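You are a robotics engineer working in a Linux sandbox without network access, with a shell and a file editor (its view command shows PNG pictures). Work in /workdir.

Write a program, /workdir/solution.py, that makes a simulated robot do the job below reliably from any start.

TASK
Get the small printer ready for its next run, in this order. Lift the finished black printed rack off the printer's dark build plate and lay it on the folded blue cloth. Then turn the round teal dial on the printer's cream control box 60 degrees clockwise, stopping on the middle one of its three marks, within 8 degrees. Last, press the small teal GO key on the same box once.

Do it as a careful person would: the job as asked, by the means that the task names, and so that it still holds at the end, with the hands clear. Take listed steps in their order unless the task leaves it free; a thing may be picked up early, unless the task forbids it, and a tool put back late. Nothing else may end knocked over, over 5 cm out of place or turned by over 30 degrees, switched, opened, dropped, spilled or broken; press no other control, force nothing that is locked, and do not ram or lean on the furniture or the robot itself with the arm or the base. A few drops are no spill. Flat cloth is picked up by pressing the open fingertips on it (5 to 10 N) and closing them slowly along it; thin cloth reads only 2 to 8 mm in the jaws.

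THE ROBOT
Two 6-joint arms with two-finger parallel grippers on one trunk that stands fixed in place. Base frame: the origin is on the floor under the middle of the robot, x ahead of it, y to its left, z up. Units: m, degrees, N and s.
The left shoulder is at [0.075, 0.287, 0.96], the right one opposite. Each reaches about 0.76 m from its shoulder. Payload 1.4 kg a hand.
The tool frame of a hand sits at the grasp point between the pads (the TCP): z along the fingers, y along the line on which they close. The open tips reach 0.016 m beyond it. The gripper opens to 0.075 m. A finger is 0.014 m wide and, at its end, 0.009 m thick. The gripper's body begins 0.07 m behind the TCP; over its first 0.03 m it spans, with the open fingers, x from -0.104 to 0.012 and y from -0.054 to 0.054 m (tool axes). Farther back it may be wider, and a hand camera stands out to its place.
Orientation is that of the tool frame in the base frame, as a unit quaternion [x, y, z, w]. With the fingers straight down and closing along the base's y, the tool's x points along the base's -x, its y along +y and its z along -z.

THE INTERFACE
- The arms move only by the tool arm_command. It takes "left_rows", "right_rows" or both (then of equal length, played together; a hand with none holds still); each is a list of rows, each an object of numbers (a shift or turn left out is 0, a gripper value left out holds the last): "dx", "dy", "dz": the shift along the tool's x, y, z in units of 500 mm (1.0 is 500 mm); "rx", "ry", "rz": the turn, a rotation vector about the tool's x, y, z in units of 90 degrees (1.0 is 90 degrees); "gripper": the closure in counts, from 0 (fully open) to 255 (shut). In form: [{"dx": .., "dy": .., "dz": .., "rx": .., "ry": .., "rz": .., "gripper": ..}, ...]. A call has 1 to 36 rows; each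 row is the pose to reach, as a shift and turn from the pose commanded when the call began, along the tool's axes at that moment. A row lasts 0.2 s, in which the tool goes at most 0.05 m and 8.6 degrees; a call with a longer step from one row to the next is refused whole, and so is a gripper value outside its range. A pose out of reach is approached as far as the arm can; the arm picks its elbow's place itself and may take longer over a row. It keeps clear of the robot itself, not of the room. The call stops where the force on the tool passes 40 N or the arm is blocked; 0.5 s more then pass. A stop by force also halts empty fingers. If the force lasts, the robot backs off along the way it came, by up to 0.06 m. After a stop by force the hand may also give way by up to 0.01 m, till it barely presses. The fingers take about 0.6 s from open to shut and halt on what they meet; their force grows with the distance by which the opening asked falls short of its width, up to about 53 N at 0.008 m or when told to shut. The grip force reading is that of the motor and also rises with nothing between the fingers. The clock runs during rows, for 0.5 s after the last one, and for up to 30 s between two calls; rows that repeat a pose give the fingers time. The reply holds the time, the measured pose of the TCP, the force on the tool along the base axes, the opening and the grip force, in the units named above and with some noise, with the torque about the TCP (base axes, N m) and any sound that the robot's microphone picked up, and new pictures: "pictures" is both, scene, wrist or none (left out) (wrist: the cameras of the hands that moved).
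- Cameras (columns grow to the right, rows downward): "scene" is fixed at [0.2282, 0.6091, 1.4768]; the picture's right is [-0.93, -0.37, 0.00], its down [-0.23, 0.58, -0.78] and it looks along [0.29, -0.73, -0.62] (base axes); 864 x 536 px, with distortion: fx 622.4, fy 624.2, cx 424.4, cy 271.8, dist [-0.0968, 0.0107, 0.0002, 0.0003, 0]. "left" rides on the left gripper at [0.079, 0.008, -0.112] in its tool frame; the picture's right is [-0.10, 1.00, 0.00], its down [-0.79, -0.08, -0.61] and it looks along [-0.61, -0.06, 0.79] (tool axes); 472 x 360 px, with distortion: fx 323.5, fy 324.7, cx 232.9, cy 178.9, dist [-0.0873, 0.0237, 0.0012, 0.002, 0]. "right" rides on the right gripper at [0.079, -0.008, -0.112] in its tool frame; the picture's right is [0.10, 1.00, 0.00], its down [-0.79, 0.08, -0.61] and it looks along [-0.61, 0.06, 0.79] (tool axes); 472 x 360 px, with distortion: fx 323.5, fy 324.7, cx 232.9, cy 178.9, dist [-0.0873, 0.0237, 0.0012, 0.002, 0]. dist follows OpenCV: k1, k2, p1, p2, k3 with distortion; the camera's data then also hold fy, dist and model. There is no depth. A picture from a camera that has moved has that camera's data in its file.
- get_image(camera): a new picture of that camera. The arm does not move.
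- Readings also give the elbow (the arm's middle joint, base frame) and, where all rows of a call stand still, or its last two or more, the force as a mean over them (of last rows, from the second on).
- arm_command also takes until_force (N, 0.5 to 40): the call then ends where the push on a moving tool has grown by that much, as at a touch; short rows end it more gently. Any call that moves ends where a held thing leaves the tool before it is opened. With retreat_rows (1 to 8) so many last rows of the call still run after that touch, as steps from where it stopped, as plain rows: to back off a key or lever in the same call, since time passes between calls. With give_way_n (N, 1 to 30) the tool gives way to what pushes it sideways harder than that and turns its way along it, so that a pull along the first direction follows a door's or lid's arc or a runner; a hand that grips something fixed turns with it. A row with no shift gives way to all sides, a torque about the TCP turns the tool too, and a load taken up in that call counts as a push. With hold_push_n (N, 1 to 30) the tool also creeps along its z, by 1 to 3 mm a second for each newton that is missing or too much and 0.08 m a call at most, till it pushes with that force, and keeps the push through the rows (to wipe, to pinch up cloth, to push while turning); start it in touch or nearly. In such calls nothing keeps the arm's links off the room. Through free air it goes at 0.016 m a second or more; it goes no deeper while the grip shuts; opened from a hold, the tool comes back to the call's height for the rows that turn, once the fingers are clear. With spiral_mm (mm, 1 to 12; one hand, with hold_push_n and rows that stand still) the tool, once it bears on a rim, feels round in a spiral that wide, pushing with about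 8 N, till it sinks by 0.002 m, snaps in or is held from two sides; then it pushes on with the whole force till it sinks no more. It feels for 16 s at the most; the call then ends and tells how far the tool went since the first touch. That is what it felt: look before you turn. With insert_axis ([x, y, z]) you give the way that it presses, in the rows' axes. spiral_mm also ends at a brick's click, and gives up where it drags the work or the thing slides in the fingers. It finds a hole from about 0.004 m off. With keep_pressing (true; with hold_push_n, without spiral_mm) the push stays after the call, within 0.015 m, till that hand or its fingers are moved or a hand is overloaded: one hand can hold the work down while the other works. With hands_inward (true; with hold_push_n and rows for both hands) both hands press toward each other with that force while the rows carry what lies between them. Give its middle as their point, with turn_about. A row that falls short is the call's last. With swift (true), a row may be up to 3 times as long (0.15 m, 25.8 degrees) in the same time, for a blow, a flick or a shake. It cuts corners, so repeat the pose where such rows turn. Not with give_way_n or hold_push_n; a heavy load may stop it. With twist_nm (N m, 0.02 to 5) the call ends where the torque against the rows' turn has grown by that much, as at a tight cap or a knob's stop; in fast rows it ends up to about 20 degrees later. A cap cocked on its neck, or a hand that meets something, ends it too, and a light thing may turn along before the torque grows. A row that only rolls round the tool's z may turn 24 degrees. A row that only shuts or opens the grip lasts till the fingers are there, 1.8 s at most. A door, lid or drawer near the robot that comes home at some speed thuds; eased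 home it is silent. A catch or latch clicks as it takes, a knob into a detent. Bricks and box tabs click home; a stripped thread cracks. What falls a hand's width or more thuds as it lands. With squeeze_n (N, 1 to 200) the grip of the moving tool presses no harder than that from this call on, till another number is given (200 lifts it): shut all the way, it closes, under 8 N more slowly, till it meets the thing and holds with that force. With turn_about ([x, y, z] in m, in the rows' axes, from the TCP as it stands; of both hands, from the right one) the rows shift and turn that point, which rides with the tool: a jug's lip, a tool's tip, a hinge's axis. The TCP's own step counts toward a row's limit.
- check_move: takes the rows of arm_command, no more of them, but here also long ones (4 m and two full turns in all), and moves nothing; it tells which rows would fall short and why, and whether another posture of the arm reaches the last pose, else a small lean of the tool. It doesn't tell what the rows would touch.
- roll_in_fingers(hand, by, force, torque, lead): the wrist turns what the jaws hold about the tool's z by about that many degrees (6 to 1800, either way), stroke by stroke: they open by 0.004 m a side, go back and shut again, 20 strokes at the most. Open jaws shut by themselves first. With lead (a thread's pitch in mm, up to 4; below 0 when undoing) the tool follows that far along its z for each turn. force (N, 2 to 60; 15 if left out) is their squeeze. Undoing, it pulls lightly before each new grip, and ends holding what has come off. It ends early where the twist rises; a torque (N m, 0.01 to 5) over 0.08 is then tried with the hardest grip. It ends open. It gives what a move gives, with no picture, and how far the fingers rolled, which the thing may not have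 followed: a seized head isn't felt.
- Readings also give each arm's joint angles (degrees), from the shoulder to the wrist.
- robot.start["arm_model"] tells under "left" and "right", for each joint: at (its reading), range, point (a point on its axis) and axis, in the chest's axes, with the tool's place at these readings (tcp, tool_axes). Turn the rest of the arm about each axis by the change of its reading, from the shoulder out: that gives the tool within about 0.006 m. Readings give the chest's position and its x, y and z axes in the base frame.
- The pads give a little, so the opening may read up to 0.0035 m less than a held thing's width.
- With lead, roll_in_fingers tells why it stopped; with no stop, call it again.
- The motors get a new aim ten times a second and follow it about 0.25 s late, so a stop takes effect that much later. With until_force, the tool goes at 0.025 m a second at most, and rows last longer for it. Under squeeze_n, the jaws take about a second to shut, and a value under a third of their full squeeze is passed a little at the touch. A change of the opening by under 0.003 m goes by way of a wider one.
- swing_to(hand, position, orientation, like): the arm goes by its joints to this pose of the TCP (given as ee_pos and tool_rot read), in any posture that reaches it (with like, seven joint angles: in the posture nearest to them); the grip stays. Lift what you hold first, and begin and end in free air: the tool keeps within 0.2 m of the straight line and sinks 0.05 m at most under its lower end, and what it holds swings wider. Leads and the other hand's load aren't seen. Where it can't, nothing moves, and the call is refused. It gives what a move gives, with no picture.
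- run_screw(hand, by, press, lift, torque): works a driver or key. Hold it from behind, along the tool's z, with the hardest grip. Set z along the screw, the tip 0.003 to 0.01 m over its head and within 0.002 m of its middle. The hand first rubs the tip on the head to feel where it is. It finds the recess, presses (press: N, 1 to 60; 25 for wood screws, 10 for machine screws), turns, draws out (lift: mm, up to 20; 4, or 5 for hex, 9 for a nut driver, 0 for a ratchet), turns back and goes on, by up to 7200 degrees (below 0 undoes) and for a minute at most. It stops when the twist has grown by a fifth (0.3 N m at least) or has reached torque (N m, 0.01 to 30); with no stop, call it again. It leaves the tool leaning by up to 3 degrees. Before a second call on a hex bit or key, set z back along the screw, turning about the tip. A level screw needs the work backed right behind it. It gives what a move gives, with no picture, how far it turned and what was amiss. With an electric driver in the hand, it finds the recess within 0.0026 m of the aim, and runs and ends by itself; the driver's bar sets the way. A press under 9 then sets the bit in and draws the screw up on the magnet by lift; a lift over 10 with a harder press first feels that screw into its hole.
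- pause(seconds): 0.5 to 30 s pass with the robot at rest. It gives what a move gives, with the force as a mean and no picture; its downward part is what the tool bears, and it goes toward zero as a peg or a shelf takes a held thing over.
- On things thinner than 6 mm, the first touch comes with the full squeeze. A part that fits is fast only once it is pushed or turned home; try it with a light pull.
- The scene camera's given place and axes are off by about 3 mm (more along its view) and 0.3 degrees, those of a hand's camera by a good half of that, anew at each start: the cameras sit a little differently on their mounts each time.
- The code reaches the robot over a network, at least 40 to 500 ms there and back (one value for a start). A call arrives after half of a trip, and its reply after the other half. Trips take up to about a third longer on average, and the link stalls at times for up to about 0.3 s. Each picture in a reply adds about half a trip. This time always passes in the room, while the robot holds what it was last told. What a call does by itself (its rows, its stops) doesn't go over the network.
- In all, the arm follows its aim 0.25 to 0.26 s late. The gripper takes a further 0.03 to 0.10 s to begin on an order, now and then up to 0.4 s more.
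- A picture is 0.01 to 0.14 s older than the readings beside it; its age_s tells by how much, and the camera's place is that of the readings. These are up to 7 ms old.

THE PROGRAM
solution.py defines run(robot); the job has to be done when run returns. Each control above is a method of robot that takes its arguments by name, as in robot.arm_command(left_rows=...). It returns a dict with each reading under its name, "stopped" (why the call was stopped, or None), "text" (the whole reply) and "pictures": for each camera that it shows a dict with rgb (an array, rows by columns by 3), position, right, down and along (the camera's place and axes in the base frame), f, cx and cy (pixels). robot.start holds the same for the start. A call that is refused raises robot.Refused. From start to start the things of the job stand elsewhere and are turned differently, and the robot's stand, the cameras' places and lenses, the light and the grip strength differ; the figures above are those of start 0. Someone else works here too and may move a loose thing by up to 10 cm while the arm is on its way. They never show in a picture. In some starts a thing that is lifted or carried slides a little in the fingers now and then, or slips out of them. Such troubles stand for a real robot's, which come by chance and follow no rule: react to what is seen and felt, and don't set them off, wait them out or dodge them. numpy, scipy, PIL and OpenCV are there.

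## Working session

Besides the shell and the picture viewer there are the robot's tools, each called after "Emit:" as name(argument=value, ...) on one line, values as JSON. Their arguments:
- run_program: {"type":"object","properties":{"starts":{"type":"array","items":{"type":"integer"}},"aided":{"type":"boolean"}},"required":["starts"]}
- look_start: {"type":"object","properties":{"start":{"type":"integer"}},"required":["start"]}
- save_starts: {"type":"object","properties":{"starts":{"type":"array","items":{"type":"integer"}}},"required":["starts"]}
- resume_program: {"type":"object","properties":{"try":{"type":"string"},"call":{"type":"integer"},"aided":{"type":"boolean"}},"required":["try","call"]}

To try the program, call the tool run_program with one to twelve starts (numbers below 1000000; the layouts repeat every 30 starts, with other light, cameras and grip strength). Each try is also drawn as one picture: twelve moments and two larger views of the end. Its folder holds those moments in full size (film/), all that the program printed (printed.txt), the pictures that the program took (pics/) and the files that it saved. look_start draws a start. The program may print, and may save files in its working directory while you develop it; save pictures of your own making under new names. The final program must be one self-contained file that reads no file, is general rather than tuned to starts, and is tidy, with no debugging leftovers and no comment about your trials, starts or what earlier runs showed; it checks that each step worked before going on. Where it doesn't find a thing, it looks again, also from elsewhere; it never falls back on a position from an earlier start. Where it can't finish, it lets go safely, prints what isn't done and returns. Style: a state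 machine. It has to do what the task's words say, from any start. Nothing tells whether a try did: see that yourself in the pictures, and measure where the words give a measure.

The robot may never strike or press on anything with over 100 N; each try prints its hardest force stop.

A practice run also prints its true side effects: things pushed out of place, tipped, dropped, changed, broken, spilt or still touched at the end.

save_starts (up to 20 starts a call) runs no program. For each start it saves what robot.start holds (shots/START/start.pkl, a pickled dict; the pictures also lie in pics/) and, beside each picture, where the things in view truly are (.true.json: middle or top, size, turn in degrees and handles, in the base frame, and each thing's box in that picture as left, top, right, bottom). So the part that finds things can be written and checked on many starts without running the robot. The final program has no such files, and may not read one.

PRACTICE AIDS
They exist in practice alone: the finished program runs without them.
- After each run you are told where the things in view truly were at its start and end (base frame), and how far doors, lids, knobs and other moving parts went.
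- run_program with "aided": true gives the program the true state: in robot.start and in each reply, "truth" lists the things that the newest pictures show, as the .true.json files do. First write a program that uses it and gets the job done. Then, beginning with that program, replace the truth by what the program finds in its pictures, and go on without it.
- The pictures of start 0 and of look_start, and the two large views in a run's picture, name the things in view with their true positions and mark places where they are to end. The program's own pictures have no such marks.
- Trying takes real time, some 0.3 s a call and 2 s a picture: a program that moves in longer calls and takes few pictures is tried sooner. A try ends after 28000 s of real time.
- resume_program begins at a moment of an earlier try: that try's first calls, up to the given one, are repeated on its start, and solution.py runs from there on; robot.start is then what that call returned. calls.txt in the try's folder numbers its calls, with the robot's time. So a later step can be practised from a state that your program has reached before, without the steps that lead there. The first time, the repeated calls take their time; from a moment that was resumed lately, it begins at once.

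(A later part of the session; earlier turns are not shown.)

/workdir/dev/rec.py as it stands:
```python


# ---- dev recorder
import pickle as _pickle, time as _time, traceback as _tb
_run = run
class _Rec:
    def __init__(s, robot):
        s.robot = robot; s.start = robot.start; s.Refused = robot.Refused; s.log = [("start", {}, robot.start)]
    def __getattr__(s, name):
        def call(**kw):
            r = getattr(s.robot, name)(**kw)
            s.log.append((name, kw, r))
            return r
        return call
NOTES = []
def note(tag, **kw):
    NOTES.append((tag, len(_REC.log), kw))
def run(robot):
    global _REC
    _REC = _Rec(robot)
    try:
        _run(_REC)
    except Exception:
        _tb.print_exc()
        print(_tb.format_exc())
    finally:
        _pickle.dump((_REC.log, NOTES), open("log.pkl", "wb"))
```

Emit:
run_program(starts=[44,45,49,52,53,55,56,57,58,59])

```text
start 44: the program ran to its end; ended at 183 s after 104 calls; force stops 0; side effects: none; picture: runs/028_start44/film.png
truly, at the start (base frame, m): printed tool rack middle [0.755, -0.063, 0.86], turned 45.0 degrees; folded cleaning cloth middle [0.393, 0.194, 0.77], turned 10.0 degrees; small printer dial middle [0.57, 0.017, 0.803], turned to 0.0 degrees (shut 0.0, open 120.0); go key middle [0.597, -0.023, 0.794], slid to -0.0 (shut 0.0, open 0.002); small printer type key middle [0.62, -0.003, 0.805], slid to -0.0 (shut 0.0, open 0.002); usb stick middle [0.403, 0.424, 0.764], turned -25.0 degrees
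truly, at the end (base frame, m): printed tool rack middle [0.404, 0.198, 0.79], turned 54.0 degrees; folded cleaning cloth middle [0.393, 0.194, 0.77], turned 10.0 degrees; small printer dial middle [0.57, 0.017, 0.803], turned to 58.3 degrees (shut 0.0, open 120.0); go key middle [0.597, -0.023, 0.794], slid to -0.0 (shut 0.0, open 0.002); art brush middle [0.246, 0.571, 0.765], turned -43.0 degrees; marker pen middle [0.251, 0.605, 0.769], turned -48.0 degrees; printed enclosure middle [0.385, 0.555, 0.771], turned -45.0 degrees; usb stick middle [0.403, 0.424, 0.764], turned -25.0 degrees; printed plaque middle [0.302, 0.634, 0.767], turned -45.0 degrees; filler tin lid middle [0.164, 0.681, 0.762], turned -20.0 degrees; dryer dial middle [0.404, 0.634, 0.784], turned to 0.0 degrees (shut 0.0, open 120.0); filler tin middle [0.233, 0.707, 0.771], turned -45.0 degrees; nozzle dish middle [0.463, 0.485, 0.767], turned 45.0 degrees; dryer start key middle [0.365, 0.683, 0.786], slid to -0.0 (shut 0.0, open 0.002); bench scale tare button middle [0.109, 0.738, 0.779], slid to -0.0 (shut 0.0, open 0.002); printed sensor case middle [0.509, 0.559, 0.768], turned -54.0 degrees
truly, parts that move: small printer dial turns from 0 (shut) to 120 (open) degrees: 0 at the start, 0 to 58.3 on the way, 58.3 at the end; go key slides from 0 (shut) to 2 (open) mm: -0 at the start, -0 to 1.6 on the way, -0 at the end; small printer type key slides from 0 (shut) to 2 (open) mm: -0 at the start, -0 to -0 on the way, -0 at the end; dryer dial turns from 0 (shut) to 120 (open) degrees: 0 at the start, 0 to 0 on the way, 0 at the end; dryer start key slides from 0 (shut) to 2 (open) mm: -0 at the start, -0 to -0 on the way, -0 at the end; bench scale tare button slides from 0 (shut) to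 2 (open) mm: -0 at the start, -0 to -0 on the way, -0 at the end; small printer bed slides from 0 (shut) to 170 (open) mm: 0 at the start, 0 to 0 on the way, 0 at the end; small printer head slides from -15 (shut) to 210 (open) mm: 0 at the start, 0 to 0 on the way, 0 at the end
The printer is ready.

start 45: the program ran to its end; ended at 168 s after 105 calls; force stops 0; side effects: none; picture: runs/028_start45/film.png
truly, at the start (base frame, m): printed tool rack middle [0.79, -0.099, 0.86], turned 45.0 degrees; folded cleaning cloth middle [0.38, 0.168, 0.77], turned 43.0 degrees; small printer dial middle [0.606, -0.018, 0.803], turned to 0.0 degrees (shut 0.0, open 120.0); go key middle [0.633, -0.059, 0.794], slid to -0.0 (shut 0.0, open 0.002); usb stick middle [0.438, 0.389, 0.764], turned -25.0 degrees
truly, at the end (base frame, m): printed tool rack middle [0.382, 0.172, 0.79], turned 92.0 degrees; folded cleaning cloth middle [0.38, 0.168, 0.77], turned 43.0 degrees; small printer dial middle [0.606, -0.018, 0.803], turned to 59.2 degrees (shut 0.0, open 120.0); go key middle [0.633, -0.059, 0.794], slid to -0.0 (shut 0.0, open 0.002); art brush middle [0.281, 0.536, 0.765], turned -43.0 degrees; marker pen middle [0.286, 0.569, 0.769], turned -48.0 degrees; printed plaque middle [0.337, 0.599, 0.767], turned -45.0 degrees; filler tin lid middle [0.2, 0.646, 0.762], turned -20.0 degrees; printed enclosure middle [0.421, 0.52, 0.771], turned -45.0 degrees; filler tin middle [0.269, 0.672, 0.771], turned -45.0 degrees; usb stick middle [0.438, 0.389, 0.764], turned -25.0 degrees; bench scale tare button middle [0.144, 0.703, 0.779], slid to -0.0 (shut 0.0, open 0.002); dryer start key middle [0.4, 0.648, 0.786], slid to -0.0 (shut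 0.0, open 0.002); dryer dial middle [0.44, 0.598, 0.784], turned to 0.0 degrees (shut 0.0, open 120.0); brass nozzle middle [0.489, 0.44, 0.769], turned -45.0 degrees; nozzle dish middle [0.499, 0.449, 0.767], turned 45.0 degrees
truly, parts that move: small printer dial turns from 0 (shut) to 120 (open) degrees: 0 at the start, 0 to 59.3 on the way, 59.2 at the end; go key slides from 0 (shut) to 2 (open) mm: -0 at the start, -0 to 1.9 on the way, -0 at the end; bench scale tare button slides from 0 (shut) to 2 (open) mm: -0 at the start, -0 to -0 on the way, -0 at the end; dryer start key slides from 0 (shut) to 2 (open) mm: -0 at the start, -0 to -0 on the way, -0 at the end; dryer dial turns from 0 (shut) to 120 (open) degrees: 0 at the start, 0 to 0 on the way, 0 at the end; small printer type key slides from 0 (shut) to 2 (open) mm: -0 at the start, -0 to -0 on the way, -0 at the end; small printer head slides from -15 (shut) to 210 (open) mm: 0 at the start, 0 to 0 on the way, 0 at the end; small printer bed slides from 0 (shut) to 170 (open) mm: 0 at the start, 0 to 0 on the way, 0 at the end
The printer is ready.

start 49: the program ran to its end; ended at 187 s after 99 calls; force stops 0; side effects: none; picture: runs/028_start49/film.png
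truly, at the start (base frame, m): printed tool rack middle [0.573, -0.253, 0.86], turned 174.0 degrees; folded cleaning cloth middle [0.493, 0.288, 0.77], turned 125.0 degrees; small printer dial middle [0.515, 0.059, 0.803], turned to 0.0 degrees (shut 0.0, open 120.0); go key middle [0.506, 0.011, 0.794], slid to -0.0 (shut 0.0, open 0.002); slate build plate middle [0.608, -0.161, 0.849], turned -90.0 degrees; small printer bed middle [0.607, -0.156, 0.837], slid to 0.0 (shut 0.0, open 0.17); large printer cord middle [0.59, -0.389, 0.717]; small printer type key middle [0.536, 0.009, 0.805], slid to -0.0 (shut 0.0, open 0.002); small printer beam middle [0.728, -0.098, 0.986], slid to 0.0 (shut -0.08, open 0.08); small printer head middle [0.708, -0.056, 0.984], slid to 0.0 (shut -0.015, open 0.21); large printer power switch middle [0.7, -0.573, 0.801], turned to -12.0 degrees (shut -12.0, open 12.0); small printer feed tube middle [0.7, 0.073, 1.117]
truly, at the end (base frame, m): printed tool rack middle [0.497, 0.292, 0.79], turned -129.0 degrees; folded cleaning cloth middle [0.493, 0.288, 0.77], turned 125.0 degrees; small printer dial middle [0.515, 0.059, 0.803], turned to 61.7 degrees (shut 0.0, open 120.0); go key middle [0.506, 0.011, 0.794], slid to -0.0 (shut 0.0, open 0.002)
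truly, parts that move: small printer dial turns from 0 (shut) to 120 (open) degrees: 0 at the start, 0 to 61.7 on the way, 61.7 at the end; go key slides from 0 (shut) to 2 (open) mm: -0 at the start, -0 to 1.7 on the way, -0 at the end; small printer bed slides from 0 (shut) to 170 (open) mm: 0 at the start, 0 to 0.1 on the way, 0.1 at the end; small printer type key slides from 0 (shut) to 2 (open) mm: -0 at the start, -0 to -0 on the way, -0 at the end; small printer beam slides from -80 (shut) to 80 (open) mm: 0 at the start, 0 to 0 on the way, 0 at the end; small printer head slides from -15 (shut) to 210 (open) mm: 0 at the start, 0 to 0 on the way, 0 at the end; large printer power switch turns from -12 (shut) to 12 (open) degrees: -12 at the start, -12 to -12 on the way, -12 at the end; small printer power switch turns from -12 (shut) to 12 (open) degrees: 12 at the start, 12 to 12 on the way, 12 at the end
The printer is ready.

start 52: the program ran to its end; ended at 195 s after 101 calls; force stops 0; side effects: none; picture: runs/028_start52/film.png
truly, at the start (base frame, m): printed tool rack middle [0.719, -0.099, 0.86], turned 45.0 degrees; folded cleaning cloth middle [0.427, 0.078, 0.77], turned 24.0 degrees; small printer dial middle [0.535, -0.018, 0.803], turned to 0.0 degrees (shut 0.0, open 120.0); go key middle [0.562, -0.059, 0.794], slid to -0.0 (shut 0.0, open 0.002); usb stick middle [0.368, 0.389, 0.764], turned -25.0 degrees; brass nozzle middle [0.419, 0.44, 0.769], turned -45.0 degrees; nozzle dish middle [0.428, 0.449, 0.767], turned 45.0 degrees; brass nozzle middle [0.436, 0.457, 0.769], turned -45.0 degrees; crimson pla spool middle [0.555, 0.343, 0.81], turned -25.0 degrees; printed enclosure middle [0.35, 0.52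, 0.771], turned -45.0 degrees; art brush middle [0.211, 0.536, 0.765], turned -43.0 degrees; marker pen middle [0.216, 0.569, 0.769], turned -48.0 degrees; printed sensor case middle [0.474, 0.523, 0.768], turned -54.0 degrees; dryer dial middle [0.369, 0.598, 0.784], turned to 0.0 degrees (shut 0.0, open 120.0); printed plaque middle [0.267, 0.599, 0.767], turned -45.0 degrees; small printer feed tube middle [0.655, 0.122, 1.117]
truly, at the end (base frame, m): printed tool rack middle [0.429, 0.078, 0.79], turned 69.0 degrees; folded cleaning cloth middle [0.427, 0.078, 0.77], turned 24.0 degrees; small printer dial middle [0.535, -0.018, 0.803], turned to 59.9 degrees (shut 0.0, open 120.0); go key middle [0.562, -0.059, 0.794], slid to -0.0 (shut 0.0, open 0.002); art brush middle [0.211, 0.536, 0.765], turned -43.0 degrees; marker pen middle [0.216, 0.569, 0.769], turned -48.0 degrees; printed enclosure middle [0.35, 0.52, 0.771], turned -45.0 degrees; printed plaque middle [0.267, 0.599, 0.767], turned -45.0 degrees; usb stick middle [0.368, 0.389, 0.764], turned -25.0 degrees; dryer dial middle [0.369, 0.598, 0.784], turned to 0.0 degrees (shut 0.0, open 120.0); brass nozzle middle [0.419, 0.44, 0.769], turned -45.0 degrees; dryer start key middle [0.33, 0.648, 0.786], slid to -0.0 (shut 0.0, open 0.002); nozzle dish middle [0.428, 0.449, 0.767], turned 45.0 degrees; brass nozzle middle [0.436, 0.457, 0.769], turned -45.0 degrees; filler tin lid middle [0.129, 0.646, 0.762], turned -20.0 degrees; filler tin middle [0.198, 0.672, 0.771], turned -45.0 degrees
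truly, parts that move: small printer dial turns from 0 (shut) to 120 (open) degrees: 0 at the start, 0 to 59.9 on the way, 59.9 at the end; go key slides from 0 (shut) to 2 (open) mm: -0 at the start, -0 to 1.3 on the way, -0 at the end; dryer dial turns from 0 (shut) to 120 (open) degrees: 0 at the start, 0 to 0 on the way, 0 at the end; dryer start key slides from 0 (shut) to 2 (open) mm: -0 at the start, -0 to -0 on the way, -0 at the end; small printer type key slides from 0 (shut) to 2 (open) mm: -0 at the start, -0 to -0 on the way, -0 at the end; small printer bed slides from 0 (shut) to 170 (open) mm: 0 at the start, 0 to 0 on the way, 0 at the end; small printer head slides from -15 (shut) to 210 (open) mm: 0 at the start, 0 to 0 on the way, 0 at the end; small printer beam slides from -80 (shut) to 80 (open) mm: 0 at the start, 0 to 0 on the way, 0 at the end
The printer is ready.

start 53: the program ran to its end; ended at 196 s after 93 calls; force stops 0; side effects: none; picture: runs/028_start53/film.png
truly, at the start (base frame, m): printed tool rack middle [0.649, -0.099, 0.86], turned 45.0 degrees; folded cleaning cloth middle [0.254, 0.18, 0.77], turned 72.0 degrees; small printer dial middle [0.464, -0.018, 0.803], turned to 0.0 degrees (shut 0.0, open 120.0); go key middle [0.491, -0.059, 0.794], slid to -0.0 (shut 0.0, open 0.002); small printer type key middle [0.514, -0.039, 0.805], slid to -0.0 (shut 0.0, open 0.002); small printer feed tube middle [0.585, 0.122, 1.117]; usb stick middle [0.297, 0.389, 0.764], turned -25.0 degrees; crimson pla spool middle [0.484, 0.343, 0.81], turned -25.0 degrees; small printer power switch middle [0.629, 0.152, 0.85], turned to 12.0 degrees (shut -12.0, open 12.0); slate build plate middle [0.685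, -0.108, 0.849], turned -45.0 degrees; small printer head middle [0.682, 0.037, 0.984], slid to 0.0 (shut -0.015, open 0.21); small printer bed middle [0.681, -0.106, 0.837], slid to 0.0 (shut 0.0, open 0.17); small printer head cable middle [0.661, 0.102, 1.186]; nozzle dish middle [0.357, 0.449, 0.767], turned 45.0 degrees
truly, at the end (base frame, m): printed tool rack middle [0.257, 0.182, 0.79], turned 121.0 degrees; folded cleaning cloth middle [0.253, 0.18, 0.77], turned 72.0 degrees; small printer dial middle [0.464, -0.018, 0.803], turned to 58.6 degrees (shut 0.0, open 120.0); go key middle [0.491, -0.059, 0.794], slid to -0.0 (shut 0.0, open 0.002); printed enclosure middle [0.279, 0.52, 0.771], turned -45.0 degrees; art brush middle [0.14, 0.536, 0.765], turned -43.0 degrees; usb stick middle [0.297, 0.389, 0.764], turned -25.0 degrees; marker pen middle [0.145, 0.569, 0.769], turned -48.0 degrees; printed plaque middle [0.196, 0.599, 0.767], turned -45.0 degrees; nozzle dish middle [0.357, 0.449, 0.767], turned 45.0 degrees; filler tin middle [0.127, 0.672, 0.771], turned -45.0 degrees; filler tin lid middle [0.059, 0.646, 0.762], turned -20.0 degrees; crimson pla spool middle [0.484, 0.343, 0.81], turned -25.0 degrees; bench scale tare button middle [0.003, 0.703, 0.779], slid to -0.0 (shut 0.0, open 0.002)
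truly, parts that move: small printer dial turns from 0 (shut) to 120 (open) degrees: 0 at the start, 0 to 58.6 on the way, 58.6 at the end; go key slides from 0 (shut) to 2 (open) mm: -0 at the start, -0 to 2 on the way, -0 at the end; small printer type key slides from 0 (shut) to 2 (open) mm: -0 at the start, -0 to -0 on the way, -0 at the end; small printer power switch turns from -12 (shut) to 12 (open) degrees: 12 at the start, 12 to 12 on the way, 12 at the end; small printer head slides from -15 (shut) to 210 (open) mm: 0 at the start, 0 to 0 on the way, 0 at the end; small printer bed slides from 0 (shut) to 170 (open) mm: 0 at the start, 0 to 0.2 on the way, 0.2 at the end; bench scale tare button slides from 0 (shut) to 2 (open) mm: -0 at the start, -0 to -0 on the way, -0 at the end; small printer beam slides from -80 (shut) to 80 (open) mm: 0 at the start, 0 to 0 on the way, 0 at the end
The printer is ready.

start 55: the program ran to its end; ended at 224 s after 132 calls; force stops 0; side effects: none; picture: runs/028_start55/film.png
truly, at the start (base frame, m): printed tool rack middle [0.709, -0.18, 0.86], turned -36.0 degrees; folded cleaning cloth middle [0.418, 0.098, 0.77], turned -87.0 degrees; small printer dial middle [0.535, -0.018, 0.803], turned to 0.0 degrees (shut 0.0, open 120.0); go key middle [0.562, -0.059, 0.794], slid to -0.0 (shut 0.0, open 0.002); usb stick middle [0.368, 0.389, 0.764], turned -25.0 degrees; brass nozzle middle [0.418, 0.44, 0.769], turned -45.0 degrees; nozzle dish middle [0.428, 0.449, 0.767], turned 45.0 degrees; brass nozzle middle [0.435, 0.457, 0.769], turned -45.0 degrees; crimson pla spool middle [0.555, 0.343, 0.81], turned -25.0 degrees; printed enclosure middle [0.35, 0.52, 0.771], turned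 -45.0 degrees; art brush middle [0.211, 0.536, 0.765], turned -43.0 degrees; marker pen middle [0.215, 0.569, 0.769], turned -48.0 degrees; printed sensor case middle [0.474, 0.523, 0.768], turned -54.0 degrees; dryer dial middle [0.369, 0.598, 0.784], turned to 0.0 degrees (shut 0.0, open 120.0); printed plaque middle [0.266, 0.599, 0.767], turned -45.0 degrees; small printer feed tube middle [0.655, 0.122, 1.117]
truly, at the end (base frame, m): printed tool rack middle [0.42, 0.097, 0.79], turned 45.0 degrees; folded cleaning cloth middle [0.418, 0.099, 0.77], turned -87.0 degrees; small printer dial middle [0.535, -0.018, 0.803], turned to 58.5 degrees (shut 0.0, open 120.0); go key middle [0.562, -0.059, 0.794], slid to -0.0 (shut 0.0, open 0.002); art brush middle [0.211, 0.536, 0.765], turned -43.0 degrees; marker pen middle [0.215, 0.569, 0.769], turned -48.0 degrees; printed enclosure middle [0.35, 0.52, 0.771], turned -45.0 degrees; printed plaque middle [0.266, 0.599, 0.767], turned -45.0 degrees; usb stick middle [0.368, 0.389, 0.764], turned -25.0 degrees; dryer dial middle [0.369, 0.598, 0.784], turned to 0.0 degrees (shut 0.0, open 120.0); brass nozzle middle [0.418, 0.44, 0.769], turned -45.0 degrees; dryer start key middle [0.329, 0.648, 0.786], slid to -0.0 (shut 0.0, open 0.002); nozzle dish middle [0.428, 0.449, 0.767], turned 45.0 degrees; brass nozzle middle [0.435, 0.457, 0.769], turned -45.0 degrees; filler tin lid middle [0.129, 0.646, 0.762], turned -20.0 degrees; filler tin middle [0.198, 0.672, 0.771], turned -45.0 degrees
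truly, parts that move: small printer dial turns from 0 (shut) to 120 (open) degrees: 0 at the start, 0 to 58.5 on the way, 58.5 at the end; go key slides from 0 (shut) to 2 (open) mm: -0 at the start, -0 to 1.9 on the way, -0 at the end; dryer dial turns from 0 (shut) to 120 (open) degrees: 0 at the start, 0 to 0 on the way, 0 at the end; dryer start key slides from 0 (shut) to 2 (open) mm: -0 at the start, -0 to -0 on the way, -0 at the end; small printer type key slides from 0 (shut) to 2 (open) mm: -0 at the start, -0 to -0 on the way, -0 at the end; small printer bed slides from 0 (shut) to 170 (open) mm: 0 at the start, 0 to 0.8 on the way, 0.6 at the end; small printer head slides from -15 (shut) to 210 (open) mm: 0 at the start, 0 to 0 on the way, 0 at the end; small printer beam slides from -80 (shut) to 80 (open) mm: 0 at the start, 0 to 0 on the way, 0 at the end
pick_rack: the right arm was stopped: stopped in row 8 (right hand): the held thing left the tool; the commanded pose is now the measured one
The printer is ready.

start 56: the program ran to its end; ended at 190 s after 113 calls; force stops 0; side effects: none; picture: runs/028_start56/film.png
truly, at the start (base frame, m): printed tool rack middle [0.662, -0.211, 0.86], turned 142.0 degrees; folded cleaning cloth middle [0.392, 0.071, 0.77], turned -153.0 degrees; small printer dial middle [0.535, -0.089, 0.803], turned to 0.0 degrees (shut 0.0, open 120.0); go key middle [0.562, -0.129, 0.794], slid to -0.0 (shut 0.0, open 0.002); usb stick middle [0.368, 0.318, 0.764], turned -25.0 degrees; brass nozzle middle [0.418, 0.369, 0.769], turned -45.0 degrees; printed enclosure middle [0.35, 0.449, 0.771], turned -45.0 degrees; nozzle dish middle [0.428, 0.378, 0.767], turned 45.0 degrees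; brass nozzle middle [0.435, 0.386, 0.769], turned -45.0 degrees; art brush middle [0.211, 0.465, 0.765], turned -43.0 degrees; crimson pla spool middle [0.555, 0.272, 0.81], turned -25.0 degrees; marker pen middle [0.215, 0.499, 0.769], turned -48.0 degrees; dryer dial middle [0.369, 0.528, 0.784], turned to 0.0 degrees (shut 0.0, open 120.0); printed sensor case middle [0.474, 0.453, 0.768], turned -54.0 degrees; printed plaque middle [0.266, 0.528, 0.767], turned -45.0 degrees; dryer start key middle [0.329, 0.577, 0.786], slid to -0.0 (shut 0.0, open 0.002)
truly, at the end (base frame, m): printed tool rack middle [0.397, 0.07, 0.79], turned 163.0 degrees; folded cleaning cloth middle [0.392, 0.071, 0.77], turned -153.0 degrees; small printer dial middle [0.535, -0.089, 0.803], turned to 59.1 degrees (shut 0.0, open 120.0); go key middle [0.562, -0.129, 0.794], slid to -0.0 (shut 0.0, open 0.002); marker pen middle [0.215, 0.499, 0.769], turned -48.0 degrees; art brush middle [0.211, 0.465, 0.765], turned -43.0 degrees; printed plaque middle [0.266, 0.528, 0.767], turned -45.0 degrees; dryer start key middle [0.329, 0.577, 0.786], slid to -0.0 (shut 0.0, open 0.002); printed enclosure middle [0.35, 0.449, 0.771], turned -45.0 degrees; filler tin middle [0.198, 0.601, 0.771], turned -45.0 degrees; filler tin lid middle [0.129, 0.575, 0.762], turned -20.0 degrees; dryer dial middle [0.369, 0.528, 0.784], turned to 0.0 degrees (shut 0.0, open 120.0); dryer lid middle [0.407, 0.676, 0.884], turned to -0.0 degrees (shut 0.0, open 95.0); bench scale tare button middle [0.073, 0.632, 0.779], slid to -0.0 (shut 0.0, open 0.002); usb stick middle [0.368, 0.318, 0.764], turned -25.0 degrees; brass nozzle middle [0.418, 0.369, 0.769], turned -45.0 degrees
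truly, parts that move: small printer dial turns from 0 (shut) to 120 (open) degrees: 0 at the start, 0 to 59.1 on the way, 59.1 at the end; go key slides from 0 (shut) to 2 (open) mm: -0 at the start, -0 to 1.6 on the way, -0 at the end; dryer dial turns from 0 (shut) to 120 (open) degrees: 0 at the start, 0 to 0 on the way, 0 at the end; dryer start key slides from 0 (shut) to 2 (open) mm: -0 at the start, -0 to -0 on the way, -0 at the end; dryer lid turns from 0 (shut) to 95 (open) degrees: -0 at the start, -0 to -0 on the way, -0 at the end; bench scale tare button slides from 0 (shut) to 2 (open) mm: -0 at the start, -0 to -0 on the way, -0 at the end; small printer type key slides from 0 (shut) to 2 (open) mm: -0 at the start, -0 to -0 on the way, -0 at the end; small printer head slides from -15 (shut) to 210 (open) mm: 0 at the start, 0 to 0 on the way, 0 at the end
The printer is ready.

start 57: the program ran to its end; ended at 181 s after 111 calls; force stops 0; side effects: none; picture: runs/028_start57/film.png
truly, at the start (base frame, m): printed tool rack middle [0.755, -0.134, 0.86], turned 45.0 degrees; folded cleaning cloth middle [0.357, 0.179, 0.77], turned -49.0 degrees; small printer dial middle [0.57, -0.053, 0.803], turned to 0.0 degrees (shut 0.0, open 120.0); go key middle [0.597, -0.094, 0.794], slid to -0.0 (shut 0.0, open 0.002); usb stick middle [0.403, 0.354, 0.764], turned -25.0 degrees; brass nozzle middle [0.454, 0.405, 0.769], turned -45.0 degrees; printed enclosure middle [0.385, 0.485, 0.771], turned -45.0 degrees; nozzle dish middle [0.463, 0.414, 0.767], turned 45.0 degrees; art brush middle [0.246, 0.501, 0.765], turned -43.0 degrees; brass nozzle middle [0.471, 0.422, 0.769], turned -45.0 degrees; marker pen middle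 [0.251, 0.534, 0.769], turned -48.0 degrees; crimson pla spool middle [0.59, 0.308, 0.81], turned -25.0 degrees; printed plaque middle [0.302, 0.564, 0.767], turned -45.0 degrees; dryer dial middle [0.404, 0.563, 0.784], turned to 0.0 degrees (shut 0.0, open 120.0); small printer spool turntable middle [0.59, 0.308, 0.778], turned to -0.0 degrees (shut 0.0, open 360.0); printed sensor case middle [0.509, 0.488, 0.768], turned -54.0 degrees
truly, at the end (base frame, m): printed tool rack middle [0.367, 0.185, 0.79], turned 60.0 degrees; folded cleaning cloth middle [0.357, 0.179, 0.77], turned -49.0 degrees; small printer dial middle [0.57, -0.053, 0.803], turned to 58.6 degrees (shut 0.0, open 120.0); go key middle [0.597, -0.094, 0.794], slid to -0.0 (shut 0.0, open 0.002); art brush middle [0.246, 0.501, 0.765], turned -43.0 degrees; marker pen middle [0.251, 0.534, 0.769], turned -48.0 degrees; printed plaque middle [0.302, 0.564, 0.767], turned -45.0 degrees; filler tin lid middle [0.165, 0.61, 0.762], turned -20.0 degrees; printed enclosure middle [0.385, 0.485, 0.771], turned -45.0 degrees; filler tin middle [0.233, 0.636, 0.771], turned -45.0 degrees; dryer dial middle [0.404, 0.563, 0.784], turned to 0.0 degrees (shut 0.0, open 120.0); bench scale tare button middle [0.109, 0.668, 0.779], slid to -0.0 (shut 0.0, open 0.002); usb stick middle [0.403, 0.354, 0.764], turned -25.0 degrees; brass nozzle middle [0.454, 0.405, 0.769], turned -45.0 degrees; dryer lid middle [0.442, 0.712, 0.884], turned to -0.0 degrees (shut 0.0, open 95.0); brass nozzle middle [0.471, 0.422, 0.769], turned -45.0 degrees
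truly, parts that move: small printer dial turns from 0 (shut) to 120 (open) degrees: 0 at the start, 0 to 58.6 on the way, 58.6 at the end; go key slides from 0 (shut) to 2 (open) mm: -0 at the start, -0 to 2 on the way, -0 at the end; dryer dial turns from 0 (shut) to 120 (open) degrees: 0 at the start, 0 to 0 on the way, 0 at the end; small printer spool turntable turns from 0 (shut) to 360 (open) degrees: -0 at the start, -0 to -0 on the way, -0 at the end; bench scale tare button slides from 0 (shut) to 2 (open) mm: -0 at the start, -0 to -0 on the way, -0 at the end; dryer lid turns from 0 (shut) to 95 (open) degrees: -0 at the start, -0 to -0 on the way, -0 at the end; small printer type key slides from 0 (shut) to 2 (open) mm: -0 at the start, -0 to -0 on the way, -0 at the end; small printer bed slides from 0 (shut) to 170 (open) mm: 0 at the start, 0 to 0 on the way, 0 at the end
The printer is ready.

start 58: the program ran to its end; ended at 277 s after 144 calls; force stops 0; side effects: none; picture: runs/028_start58/film.png
truly, at the start (base frame, m): printed tool rack middle [0.675, -0.197, 0.86], turned 4.0 degrees; folded cleaning cloth middle [0.552, 0.284, 0.77], turned -110.0 degrees; small printer dial middle [0.565, 0.109, 0.803], turned to 0.0 degrees (shut 0.0, open 120.0); go key middle [0.556, 0.061, 0.794], slid to -0.0 (shut 0.0, open 0.002); small printer type key middle [0.586, 0.059, 0.805], slid to -0.0 (shut 0.0, open 0.002)
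truly, at the end (base frame, m): printed tool rack middle [0.553, 0.282, 0.79], turned 28.0 degrees; folded cleaning cloth middle [0.552, 0.284, 0.77], turned -110.0 degrees; small printer dial middle [0.565, 0.109, 0.803], turned to 59.4 degrees (shut 0.0, open 120.0); go key middle [0.556, 0.061, 0.794], slid to -0.0 (shut 0.0, open 0.002)
truly, parts that move: small printer dial turns from 0 (shut) to 120 (open) degrees: 0 at the start, 0 to 59.8 on the way, 59.4 at the end; go key slides from 0 (shut) to 2 (open) mm: -0 at the start, -0 to 2 on the way, -0 at the end; small printer type key slides from 0 (shut) to 2 (open) mm: -0 at the start, -0 to -0 on the way, -0 at the end; small printer bed slides from 0 (shut) to 170 (open) mm: 0 at the start, 0 to 0.1 on the way, 0.1 at the end; small printer head slides from -15 (shut) to 210 (open) mm: 0 at the start, 0 to 0 on the way, 0 at the end; small printer beam slides from -80 (shut) to 80 (open) mm: 0 at the start, 0 to 0 on the way, 0 at the end; small printer power switch turns from -12 (shut) to 12 (open) degrees: 12 at the start, 12 to 12 on the way, 12 at the end; small printer spool turntable turns from 0 (shut) to 360 (open) degrees: -0 at the start, -0 to -0 on the way, -0 at the end
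lay_rack: the right arm was stopped: stopped in row 12 (right hand): the held thing left the tool; the commanded pose is now the measured one
The printer is ready.

start 59: the program ran to its end; ended at 190 s after 110 calls; force stops 0; side effects: none; picture: runs/028_start59/film.png
truly, at the start (base frame, m): printed tool rack middle [0.684, -0.063, 0.86], turned 45.0 degrees; folded cleaning cloth middle [0.338, 0.173, 0.77], turned 165.0 degrees; small printer dial middle [0.499, 0.017, 0.803], turned to 0.0 degrees (shut 0.0, open 120.0); go key middle [0.527, -0.023, 0.794], slid to -0.0 (shut 0.0, open 0.002); small printer feed tube middle [0.62, 0.157, 1.117]; small printer type key middle [0.549, -0.004, 0.805], slid to -0.0 (shut 0.0, open 0.002); crimson pla spool middle [0.52, 0.378, 0.81], turned -25.0 degrees; usb stick middle [0.332, 0.424, 0.764], turned -25.0 degrees; small printer power switch middle [0.664, 0.187, 0.85], turned to 12.0 degrees (shut -12.0, open 12.0); small printer head middle [0.717, 0.073, 0.984], slid to 0.0 (shut -0.015, open 0.21); small printer head cable middle [0.697, 0.137, 1.186]; nozzle dish middle [0.392, 0.484, 0.767], turned 45.0 degrees
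truly, at the end (base frame, m): printed tool rack middle [0.341, 0.173, 0.79], turned 46.0 degrees; folded cleaning cloth middle [0.338, 0.173, 0.77], turned 165.0 degrees; small printer dial middle [0.499, 0.017, 0.803], turned to 58.6 degrees (shut 0.0, open 120.0); go key middle [0.527, -0.023, 0.794], slid to -0.0 (shut 0.0, open 0.002); usb stick middle [0.332, 0.424, 0.764], turned -25.0 degrees; printed enclosure middle [0.315, 0.555, 0.771], turned -45.0 degrees; art brush middle [0.175, 0.571, 0.765], turned -43.0 degrees; marker pen middle [0.18, 0.605, 0.769], turned -48.0 degrees; nozzle dish middle [0.392, 0.484, 0.767], turned 45.0 degrees; printed plaque middle [0.231, 0.634, 0.767], turned -45.0 degrees; dryer dial middle [0.334, 0.634, 0.784], turned to 0.0 degrees (shut 0.0, open 120.0); dryer start key middle [0.294, 0.683, 0.786], slid to -0.0 (shut 0.0, open 0.002); printed sensor case middle [0.438, 0.559, 0.768], turned -54.0 degrees; filler tin middle [0.163, 0.707, 0.771], turned -45.0 degrees; crimson pla spool middle [0.52, 0.378, 0.81], turned -25.0 degrees; filler tin lid middle [0.094, 0.681, 0.762], turned -20.0 degrees
truly, parts that move: small printer dial turns from 0 (shut) to 120 (open) degrees: 0 at the start, 0 to 58.6 on the way, 58.6 at the end; go key slides from 0 (shut) to 2 (open) mm: -0 at the start, -0 to 1.6 on the way, -0 at the end; small printer type key slides from 0 (shut) to 2 (open) mm: -0 at the start, -0 to -0 on the way, -0 at the end; small printer power switch turns from -12 (shut) to 12 (open) degrees: 12 at the start, 12 to 12 on the way, 12 at the end; small printer head slides from -15 (shut) to 210 (open) mm: 0 at the start, 0 to 0 on the way, 0 at the end; dryer dial turns from 0 (shut) to 120 (open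) degrees: 0 at the start, 0 to 0 on the way, 0 at the end; dryer lid turns from 0 (shut) to 95 (open) degrees: -0 at the start, -0 to -0 on the way, -0 at the end; bench scale tare button slides from 0 (shut) to 2 (open) mm: -0 at the start, -0 to -0 on the way, -0 at the end
The printer is ready.
```

```bash
cd /workdir && ls dev dev/src runs | head -120 && wc -l dev/src/* && cat dev/b.sh
```

```text
dev:
b.sh
build.sh
cal1.pkl
cal1.py
cal2.pkl
cal2.py
cal3.py
cal4.py
cal5.py
cal6.pkl
cal6.py
col1.py
e1.py
e2.py
e3.py
e4.py
ex_base.py
geo1.py
geo2.py
k1.py
k2.py
k3.py
k4.py
kin.py
l2.py
l3.py
l5.py
lg.py
ln.py
mk.sh
mkres.py
o1.py
o2.py
o3.py
ov.py
ov0.png
ov12.png
ov18.png
ov2.py
ov24.png
ov30.png
ov36.png
ov6.png
rec.py
rp.py
scams.pkl
sheet.py
src
src_v1
t1.py
t2.py
t3.py
t4.py
t5.py
t6.py
t7.py
t8.py
t9.py
tk.py
track.py
truth.py
v1.py
v2.py
v3.py
v4.py
v5.py
vis0.py
x1.py
x2.py
xk1.py
xk2.py
xk3.py
xk4.py
xk5.py
xkb.py
xs1.py
xs2.py
xs3.py
z.png

dev/src:
10_head.py
20_models.py
30_kin.py
40_vision.py
45_things.py
50_survey.py
60_arm.py
70_plans.py
80_job.py

runs:
003_start3
004_start3
005_start1
005_start15
006_start1
007_start0
008_start0
008_start5
009_start5
010_start1
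011_start2
011_start3
012_start4
012_start5
012_start6
012_start7
012_start8
012_start9
013_start5
014_start5
015_start5
016_start5
017_start5
018_start7
019_start7
020_start16
020_start17
  114 dev/src/10_head.py
   67 dev/src/20_models.py
   96 dev/src/30_kin.py
  225 dev/src/40_vision.py
  181 dev/src/45_things.py
   84 dev/src/50_survey.py
  286 dev/src/60_arm.py
  108 dev/src/70_plans.py
  372 dev/src/80_job.py
 1533 total
cd /workdir; cat dev/src/*.py dev/rec.py > solution.py; python -c "import ast;ast.parse(open(\"solution.py\").read())"
```

```bash
cd /workdir && cat dev/src/10_head* dev/src/20_models* dev/src/30_kin*
```

```text
"""Get the small printer ready for its next run.

The job is a state machine (see Job): find the printer, lay the rack on the cloth, turn the
dial to its middle mark, press GO once, and take the hands away.

The arms' readings are off by degrees, so every picture of the control panel also serves to
calibrate the camera and the arm that took it (see Survey). All planning is done in the printer's
frame: origin on the floor under the dial, x into the desk, y to the left, z up.
Lengths are in metres and angles in radians unless a name says otherwise.
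"""
from collections import Counter

import cv2
import numpy as np
from scipy.ndimage import gaussian_filter, map_coordinates
from scipy.optimize import least_squares, minimize
from scipy.spatial.transform import Rotation

DEG = np.pi / 180
X, Y, Z = np.eye(3)
HANDS = ("left", "right")


class Trouble(Exception):
    """A step did not work out as planned."""


# ---------------------------------------------------------------- poses and shapes

def unit(v):
    return v / np.linalg.norm(v, axis=-1, keepdims=True)


def pose(axes=np.eye(3), origin=(0, 0, 0)):
    """4 x 4 pose; like most helpers here it also takes stacks of values."""
    axes, origin = np.asarray(axes, float), np.asarray(origin, float)
    T = np.zeros(np.broadcast_shapes(axes.shape[:-2], origin.shape[:-1]) + (4, 4))
    T[..., :3, :3], T[..., :3, 3], T[..., 3, 3] = axes, origin, 1
    return T


def shift(v):
    return pose(origin=v)


def turn(rotvec):
    rotvec = np.asarray(rotvec, float)
    axes = Rotation.from_rotvec(rotvec.reshape(-1, 3)).as_matrix()
    return pose(axes.reshape(rotvec.shape[:-1] + (3, 3)))


def yawed(angle):
    return turn(np.multiply.outer(angle, Z))


def above(T, height):
    return shift(np.multiply.outer(height, Z)) @ T


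def inv(T):
    back = np.swapaxes(T[..., :3, :3], -1, -2)
    return pose(back, -np.einsum("...ij,...j->...i", back, T[..., :3, 3]))


def apply(T, points):
    return np.asarray(points, float) @ np.swapaxes(T[..., :3, :3], -1, -2) + (
        T[:3, 3] if T.ndim == 2 else T[..., None, :3, 3])


def from_vector(v):
    """Pose from six numbers: a rotation vector and a shift."""
    return shift(v[..., 3:6]) @ turn(v[..., :3])


def to_vector(T):
    rotvec = Rotation.from_matrix(T[..., :3, :3].reshape(-1, 3, 3)).as_rotvec()
    return np.concatenate([rotvec.reshape(T.shape[:-2] + (3,)), T[..., :3, 3]], -1)


def between(A, B, share):
    """Poses on the straight way from A to B."""
    return A @ from_vector(np.multiply.outer(share, to_vector(inv(A) @ B)))


def yaw_of(T):
    return np.arctan2(T[..., 1, 0], T[..., 0, 0])


def wrap(angle, period=2 * np.pi):
    return (angle + period / 2) % period - period / 2


def grid(*axes):
    """All combinations of the given values, one flat array for each."""
    return [a.ravel() for a in np.meshgrid(*axes, indexing="ij")]


def rectangle(x0, x1, y0, y1):
    return np.array([(x0, y0), (x1, y0), (x1, y1), (x0, y1)])


def circle(radius, count=24):
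    angles = np.arange(count) * 2 * np.pi / count
    return radius * np.c_[np.cos(angles), np.sin(angles)]


def level(polygon, z):
    return np.c_[polygon, np.full(len(polygon), z)]


def prism(polygon, z0, z1):
    return np.vstack([level(polygon, z0), level(polygon, z1)])


# ---------------------------------------------------------------- the things of the job

DESK_Z, PLATE_Z, CLOTH_Z = 0.760, 0.850, 0.780
DESK_EDGE_X = -0.112
PLATE = (-0.029, 0.211, -0.347, -0.093)

# The control panel slopes by 20 degrees. Its own frame lies at the foot of the dial.
PANEL = shift((0, 0, 0.799)) @ turn(-20 * DEG * Y)
DIAL_RADIUS, DIAL_TOP, POINTER_TOP = 0.0164, 0.010, 0.011
DIAL_MIDDLE_MARK = 0.0                  # pointer angle about the panel's z; it starts at +60 degrees
GO_KEY = np.array([-0.012, -0.048, 0.0012])
PANEL_PARTS = [apply(PANEL, part) for part in (
    level(rectangle(0.04415, 0.07977, -0.05875, 0.03487), -0.0009),     # display
    prism(circle(DIAL_RADIUS), 0.0001, DIAL_TOP),                       # dial
    prism(rectangle(-0.0165, -0.0075, -0.055, -0.041), -0.001, 0.0012),  # GO key
    prism(rectangle(0.0155, 0.0245, -0.0585, -0.0415), -0.001, 0.0012))]  # TYPE key
PANEL_POINTS = np.vstack([PANEL_PARTS[0], PANEL_PARTS[1][24::6], PANEL_PARTS[2][4:], PANEL_PARTS[3][4:]])

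# The rack is a slab with five teeth. Its frame: x along it, y toward the teeth, z from its underside.
RACK_LENGTH, RACK_WIDTH, RACK_HEIGHT = 0.168, 0.063, 0.020
RACK_SLAB = np.array([(-0.083, -0.0315), (0.070, -0.0315), (0.084, -0.013), (0.084, 0.006), (-0.083, 0.006)])
RACK_TOOTH = np.array([(-0.081, 0.006), (-0.054, 0.006), (-0.064, 0.0285), (-0.083, 0.0315)])
RACK_FACES = [level(RACK_SLAB, 0.0155)] + [level(RACK_TOOTH + (0.034 * k, 0), 0.019) for k in range(5)]
RACK_BOX = prism(rectangle(-0.084, 0.084, -0.0315, 0.0315), 0, RACK_HEIGHT)
RACK_BALLS = level(np.transpose(grid(np.linspace(-0.076, 0.076, 6), (-0.024, 0.024))), RACK_HEIGHT / 2)

CLOTH_SIDE = 0.164
CLOTH_AREA, CLOTH_STEP = (-0.18, 0.24, -0.06, 0.56), 0.002      # the part of the desk that is searched for it

# What the arms keep clear of: (frame, low corner, high corner).
CONTROL_BOX = (PANEL, (-0.034, -0.068, -0.06), (0.089, 0.044, 0.001))
FURNITURE = [
    CONTROL_BOX,
    (pose(), (DESK_EDGE_X, -1.5, 0.62), (0.8, 1.5, DESK_Z)),            # desk
    (PANEL, (-0.017, -0.017, 0.0), (0.017, 0.017, DIAL_TOP)),           # dial
    (pose(), (PLATE[0], PLATE[2], 0.7), (0.45, PLATE[3], PLATE_Z)),     # bed and build plate
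    (pose(), (-0.055, -0.33, 0.7), (0.0, -0.11, 0.826)),                # front of the bed's frame
    (pose(), (0.212, -0.42, 0.7), (0.40, 0.14, 1.25)),                  # gantry
    (pose(), (0.165, -0.142, 0.933), (0.23, -0.086, 1.05)),             # print head
    (pose(), (0.13, -0.13, 1.05), (0.25, 0.13, 1.35)),                  # arch of the feed tube
    (pose(), (0.16, 0.06, 0.95), (0.30, 0.14, 1.1)),                    # its way down to the spool
    (pose(), (0.165, 0.13, 0.7), (0.8, 1.5, 0.85)),                     # spool and loose things
    (pose(), (0.0, 0.50, 0.7), (0.8, 1.5, 0.80)),                       # tools farther along the desk
    (pose(), (0.33, 0.48, 0.7), (0.8, 1.5, 1.10)),                      # filament dryer
    (pose(), (-0.11, -0.50, 0.7), (0.8, -0.37, 0.80)),                  # cords beside the printer
    (pose(), (0.05, -1.5, 0.7), (0.8, -0.48, 1.6)),                     # the neighbouring printer
]
# Until the printer is found, the arms stay close to the robot and high up (base frame).
UNSEEN_ROOM = [(pose(), (0.1, -2, 0), (2, 2, 0.90)), (pose(), (0.44, -2, 0), (2, 2, 2))]
# The robot's cross-beam and mast, in the base frame.
TRUNK = [((-0.10, -0.43, 0.0), (0.175, 0.43, 0.86)), ((-0.05, -0.04, 0.8), (0.03, 0.04, 2.0))]
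# What falls on the sloping control box hits its keys and slides off the desk, so the rack is
# carried past behind the box, with its middle on this line.
PASSAGE = np.array([(0.110, -0.115, PLATE_Z + 0.045), (0.110, 0.065, PLATE_Z + 0.045)])


def box_gaps(points, boxes):
    """Distance from each point to the nearest box."""
    nearest = np.inf
    for frame, low, high in boxes:
        local = (points - frame[:3, 3]) @ frame[:3, :3]
        outside = np.maximum(np.subtract(low, local), np.subtract(local, high))
        gap = np.linalg.norm(np.maximum(outside, 0), axis=-1) + np.minimum(outside.max(-1), 0)
        nearest = np.minimum(nearest, gap)
    return nearest


# ---------------------------------------------------------------- the arm

# Joint values: azimuth, shoulder, elbow bend (0 is straight), wrist pitch, wrist swing, roll.
# An arm's root frame lies on its first axis at the height of the shoulder.
SHOULDER_OUT, UPPER_ARM, FOREARM, WRIST, FOREARM_KINK = 0.02, 0.264, 0.2522, 0.074, 13.76 * DEG
HUB_TO_TCP = np.array([0.044, 0, 0.1663])
JOINT_LOW = np.array([-140, -80, 14, -85, -84, -114]) * DEG
JOINT_HIGH = np.array([140, 112, 155, 85, 84, 114]) * DEG
FULL_OPENING, TIP_REACH, TIP_HALF_WIDTH = 0.075, 0.016, 0.007
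FINGERTIP_BALLS = 6


def _fingers(opening):
    """Outline of each finger (tool frame) at its tip, its waist and its root."""
    half = opening / 2
    cuts = ((TIP_REACH, -0.007, 0.007, 0.0, 0.006), (-0.020, -0.042, 0.009, -0.001, 0.016),
            (-0.050, -0.104, 0.012, -0.003, 0.035), (-0.066, -0.104, 0.012, -0.003, 0.035))
    return [[level(rectangle(x0, x1, side * (half + y0), side * (half + y1)), z) for z, x0, x1, y0, y1 in cuts]
            for side in (-1, 1)]


def _hand_balls(opening):
    """Balls (x, y, z, radius) in the tool frame that stand for the hand; fingertips first."""
    half = opening / 2
    balls = [(x, s * (half + 0.004), 0.011, 0.005) for x in (-0.003, 0.003) for s in (-1, 1)]
    balls += [(x, s * (half + 0.008), -0.022, 0.006) for x in (0.004, -0.036) for s in (-1, 1)]
    for s in (-1, 1):
        balls += [(x, s * (half + 0.025), -0.056, 0.011) for x in (0.002, -0.048, -0.096)]
        balls += [(x, s * 0.022, -0.072, 0.014) for x in (-0.002, -0.048, -0.092)]
    balls += [(-0.044, 0, z, 0.031) for z in (-0.105, -0.14, -0.175)] + [(-0.08, 0, -0.098, 0.02)]
    balls += [(0.088, 0, -0.118, 0.02), (0.055, 0, -0.121, 0.009), (0.025, 0, -0.121, 0.009)]
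    return np.array(balls)


def _chain(q):
    """Tool pose and the balls (centres, radii) of the links, in the root frame."""
    azimuth, shoulder, bend, pitch, swing, roll = (q[..., i, None] for i in range(6))
    out, across = np.cos(azimuth) * X + np.sin(azimuth) * Y, np.cos(azimuth) * Y - np.sin(azimuth) * X

    def heading(angle):
        return np.sin(angle) * out + np.cos(angle) * Z

    start = SHOULDER_OUT * out
    elbow = start + UPPER_ARM * heading(shoulder)
    wrist = elbow + FOREARM * heading(shoulder + bend)
    slope = shoulder + bend + FOREARM_KINK + pitch
    hub, inward = wrist + WRIST * heading(slope), heading(slope + np.pi / 2)
    z = np.cos(swing) * heading(slope) + np.sin(swing) * across
    x = np.cos(roll) * inward + np.sin(roll) * np.cross(z, inward)
    tool = pose(np.stack([x, np.cross(z, x), z], -1), hub + HUB_TO_TCP[0] * x + HUB_TO_TCP[2] * z)
    knee = elbow + 0.06 * heading(shoulder + bend + FOREARM_KINK - np.pi / 2)
    centres = [start + (elbow - start) * t for t in (0.35, 0.7, 1)]
    centres += [knee + (wrist - knee) * t for t in (0, 0.25, 0.5, 0.75, 1)] + [hub - 0.07 * inward]
    return tool, np.stack(centres, -2), np.array([0.045, 0.045, 0.055, 0.05, 0.04, 0.04, 0.04, 0.045, 0.045])


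def forward(q):
    return _chain(q)[0]


def inverse(T):
    """Joint values for a tool pose in the root frame; out of reach, the bend comes out as 0."""
    x, z = T[..., :3, 0], T[..., :3, 2]
    hub = T[..., :3, 3] - T[..., :3, :3] @ HUB_TO_TCP
    azimuth = np.arctan2(hub[..., 1], hub[..., 0])
    out = np.cos(azimuth)[..., None] * X + np.sin(azimuth)[..., None] * Y
    slope = np.arctan2((z * out).sum(-1), z[..., 2]) % (2 * np.pi)
    swing = np.arcsin(np.clip((z * np.cross(Z, out)).sum(-1), -1, 1))
    far = (hub * out).sum(-1) - SHOULDER_OUT - WRIST * np.sin(slope)
    high = hub[..., 2] - WRIST * np.cos(slope)
    bend = np.arccos(np.clip((far ** 2 + high ** 2 - UPPER_ARM ** 2 - FOREARM ** 2) / (2 * UPPER_ARM * FOREARM), -1, 1))
    shoulder = np.arctan2(far, high) - np.arctan2(FOREARM * np.sin(bend), UPPER_ARM + FOREARM * np.cos(bend))
    inward = np.cos(slope)[..., None] * out - np.sin(slope)[..., None] * Z
    roll = np.arctan2((np.cross(inward, x) * z).sum(-1), (inward * x).sum(-1))
    return np.stack([azimuth, shoulder, bend, slope - shoulder - bend - FOREARM_KINK, swing, roll], -1)


def joint_room(q):
    """How far the joints are from their nearest limit; negative beyond it."""
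    return np.minimum(q - JOINT_LOW, JOINT_HIGH - q).min(-1)


def arm_balls(root, q, opening):
    """Centres and radii of the balls that stand for an arm; fingertips first."""
    tool, centres, radii = _chain(q)
    hand = _hand_balls(opening)
    centres = np.concatenate([apply(tool, hand[:, :3]), centres], -2)
    return apply(root, centres), np.r_[hand[:, 3], radii]


def hand_solids(opening):
    """Convex pieces (tool frame) of the hand that its own camera sees."""
    pieces = [np.vstack(cuts[i:i + 2]) for cuts in _fingers(opening) for i in range(3)]
    return pieces + [prism(rectangle(-0.104, 0.012, -0.075, 0.075), -0.075, -0.060)]
```

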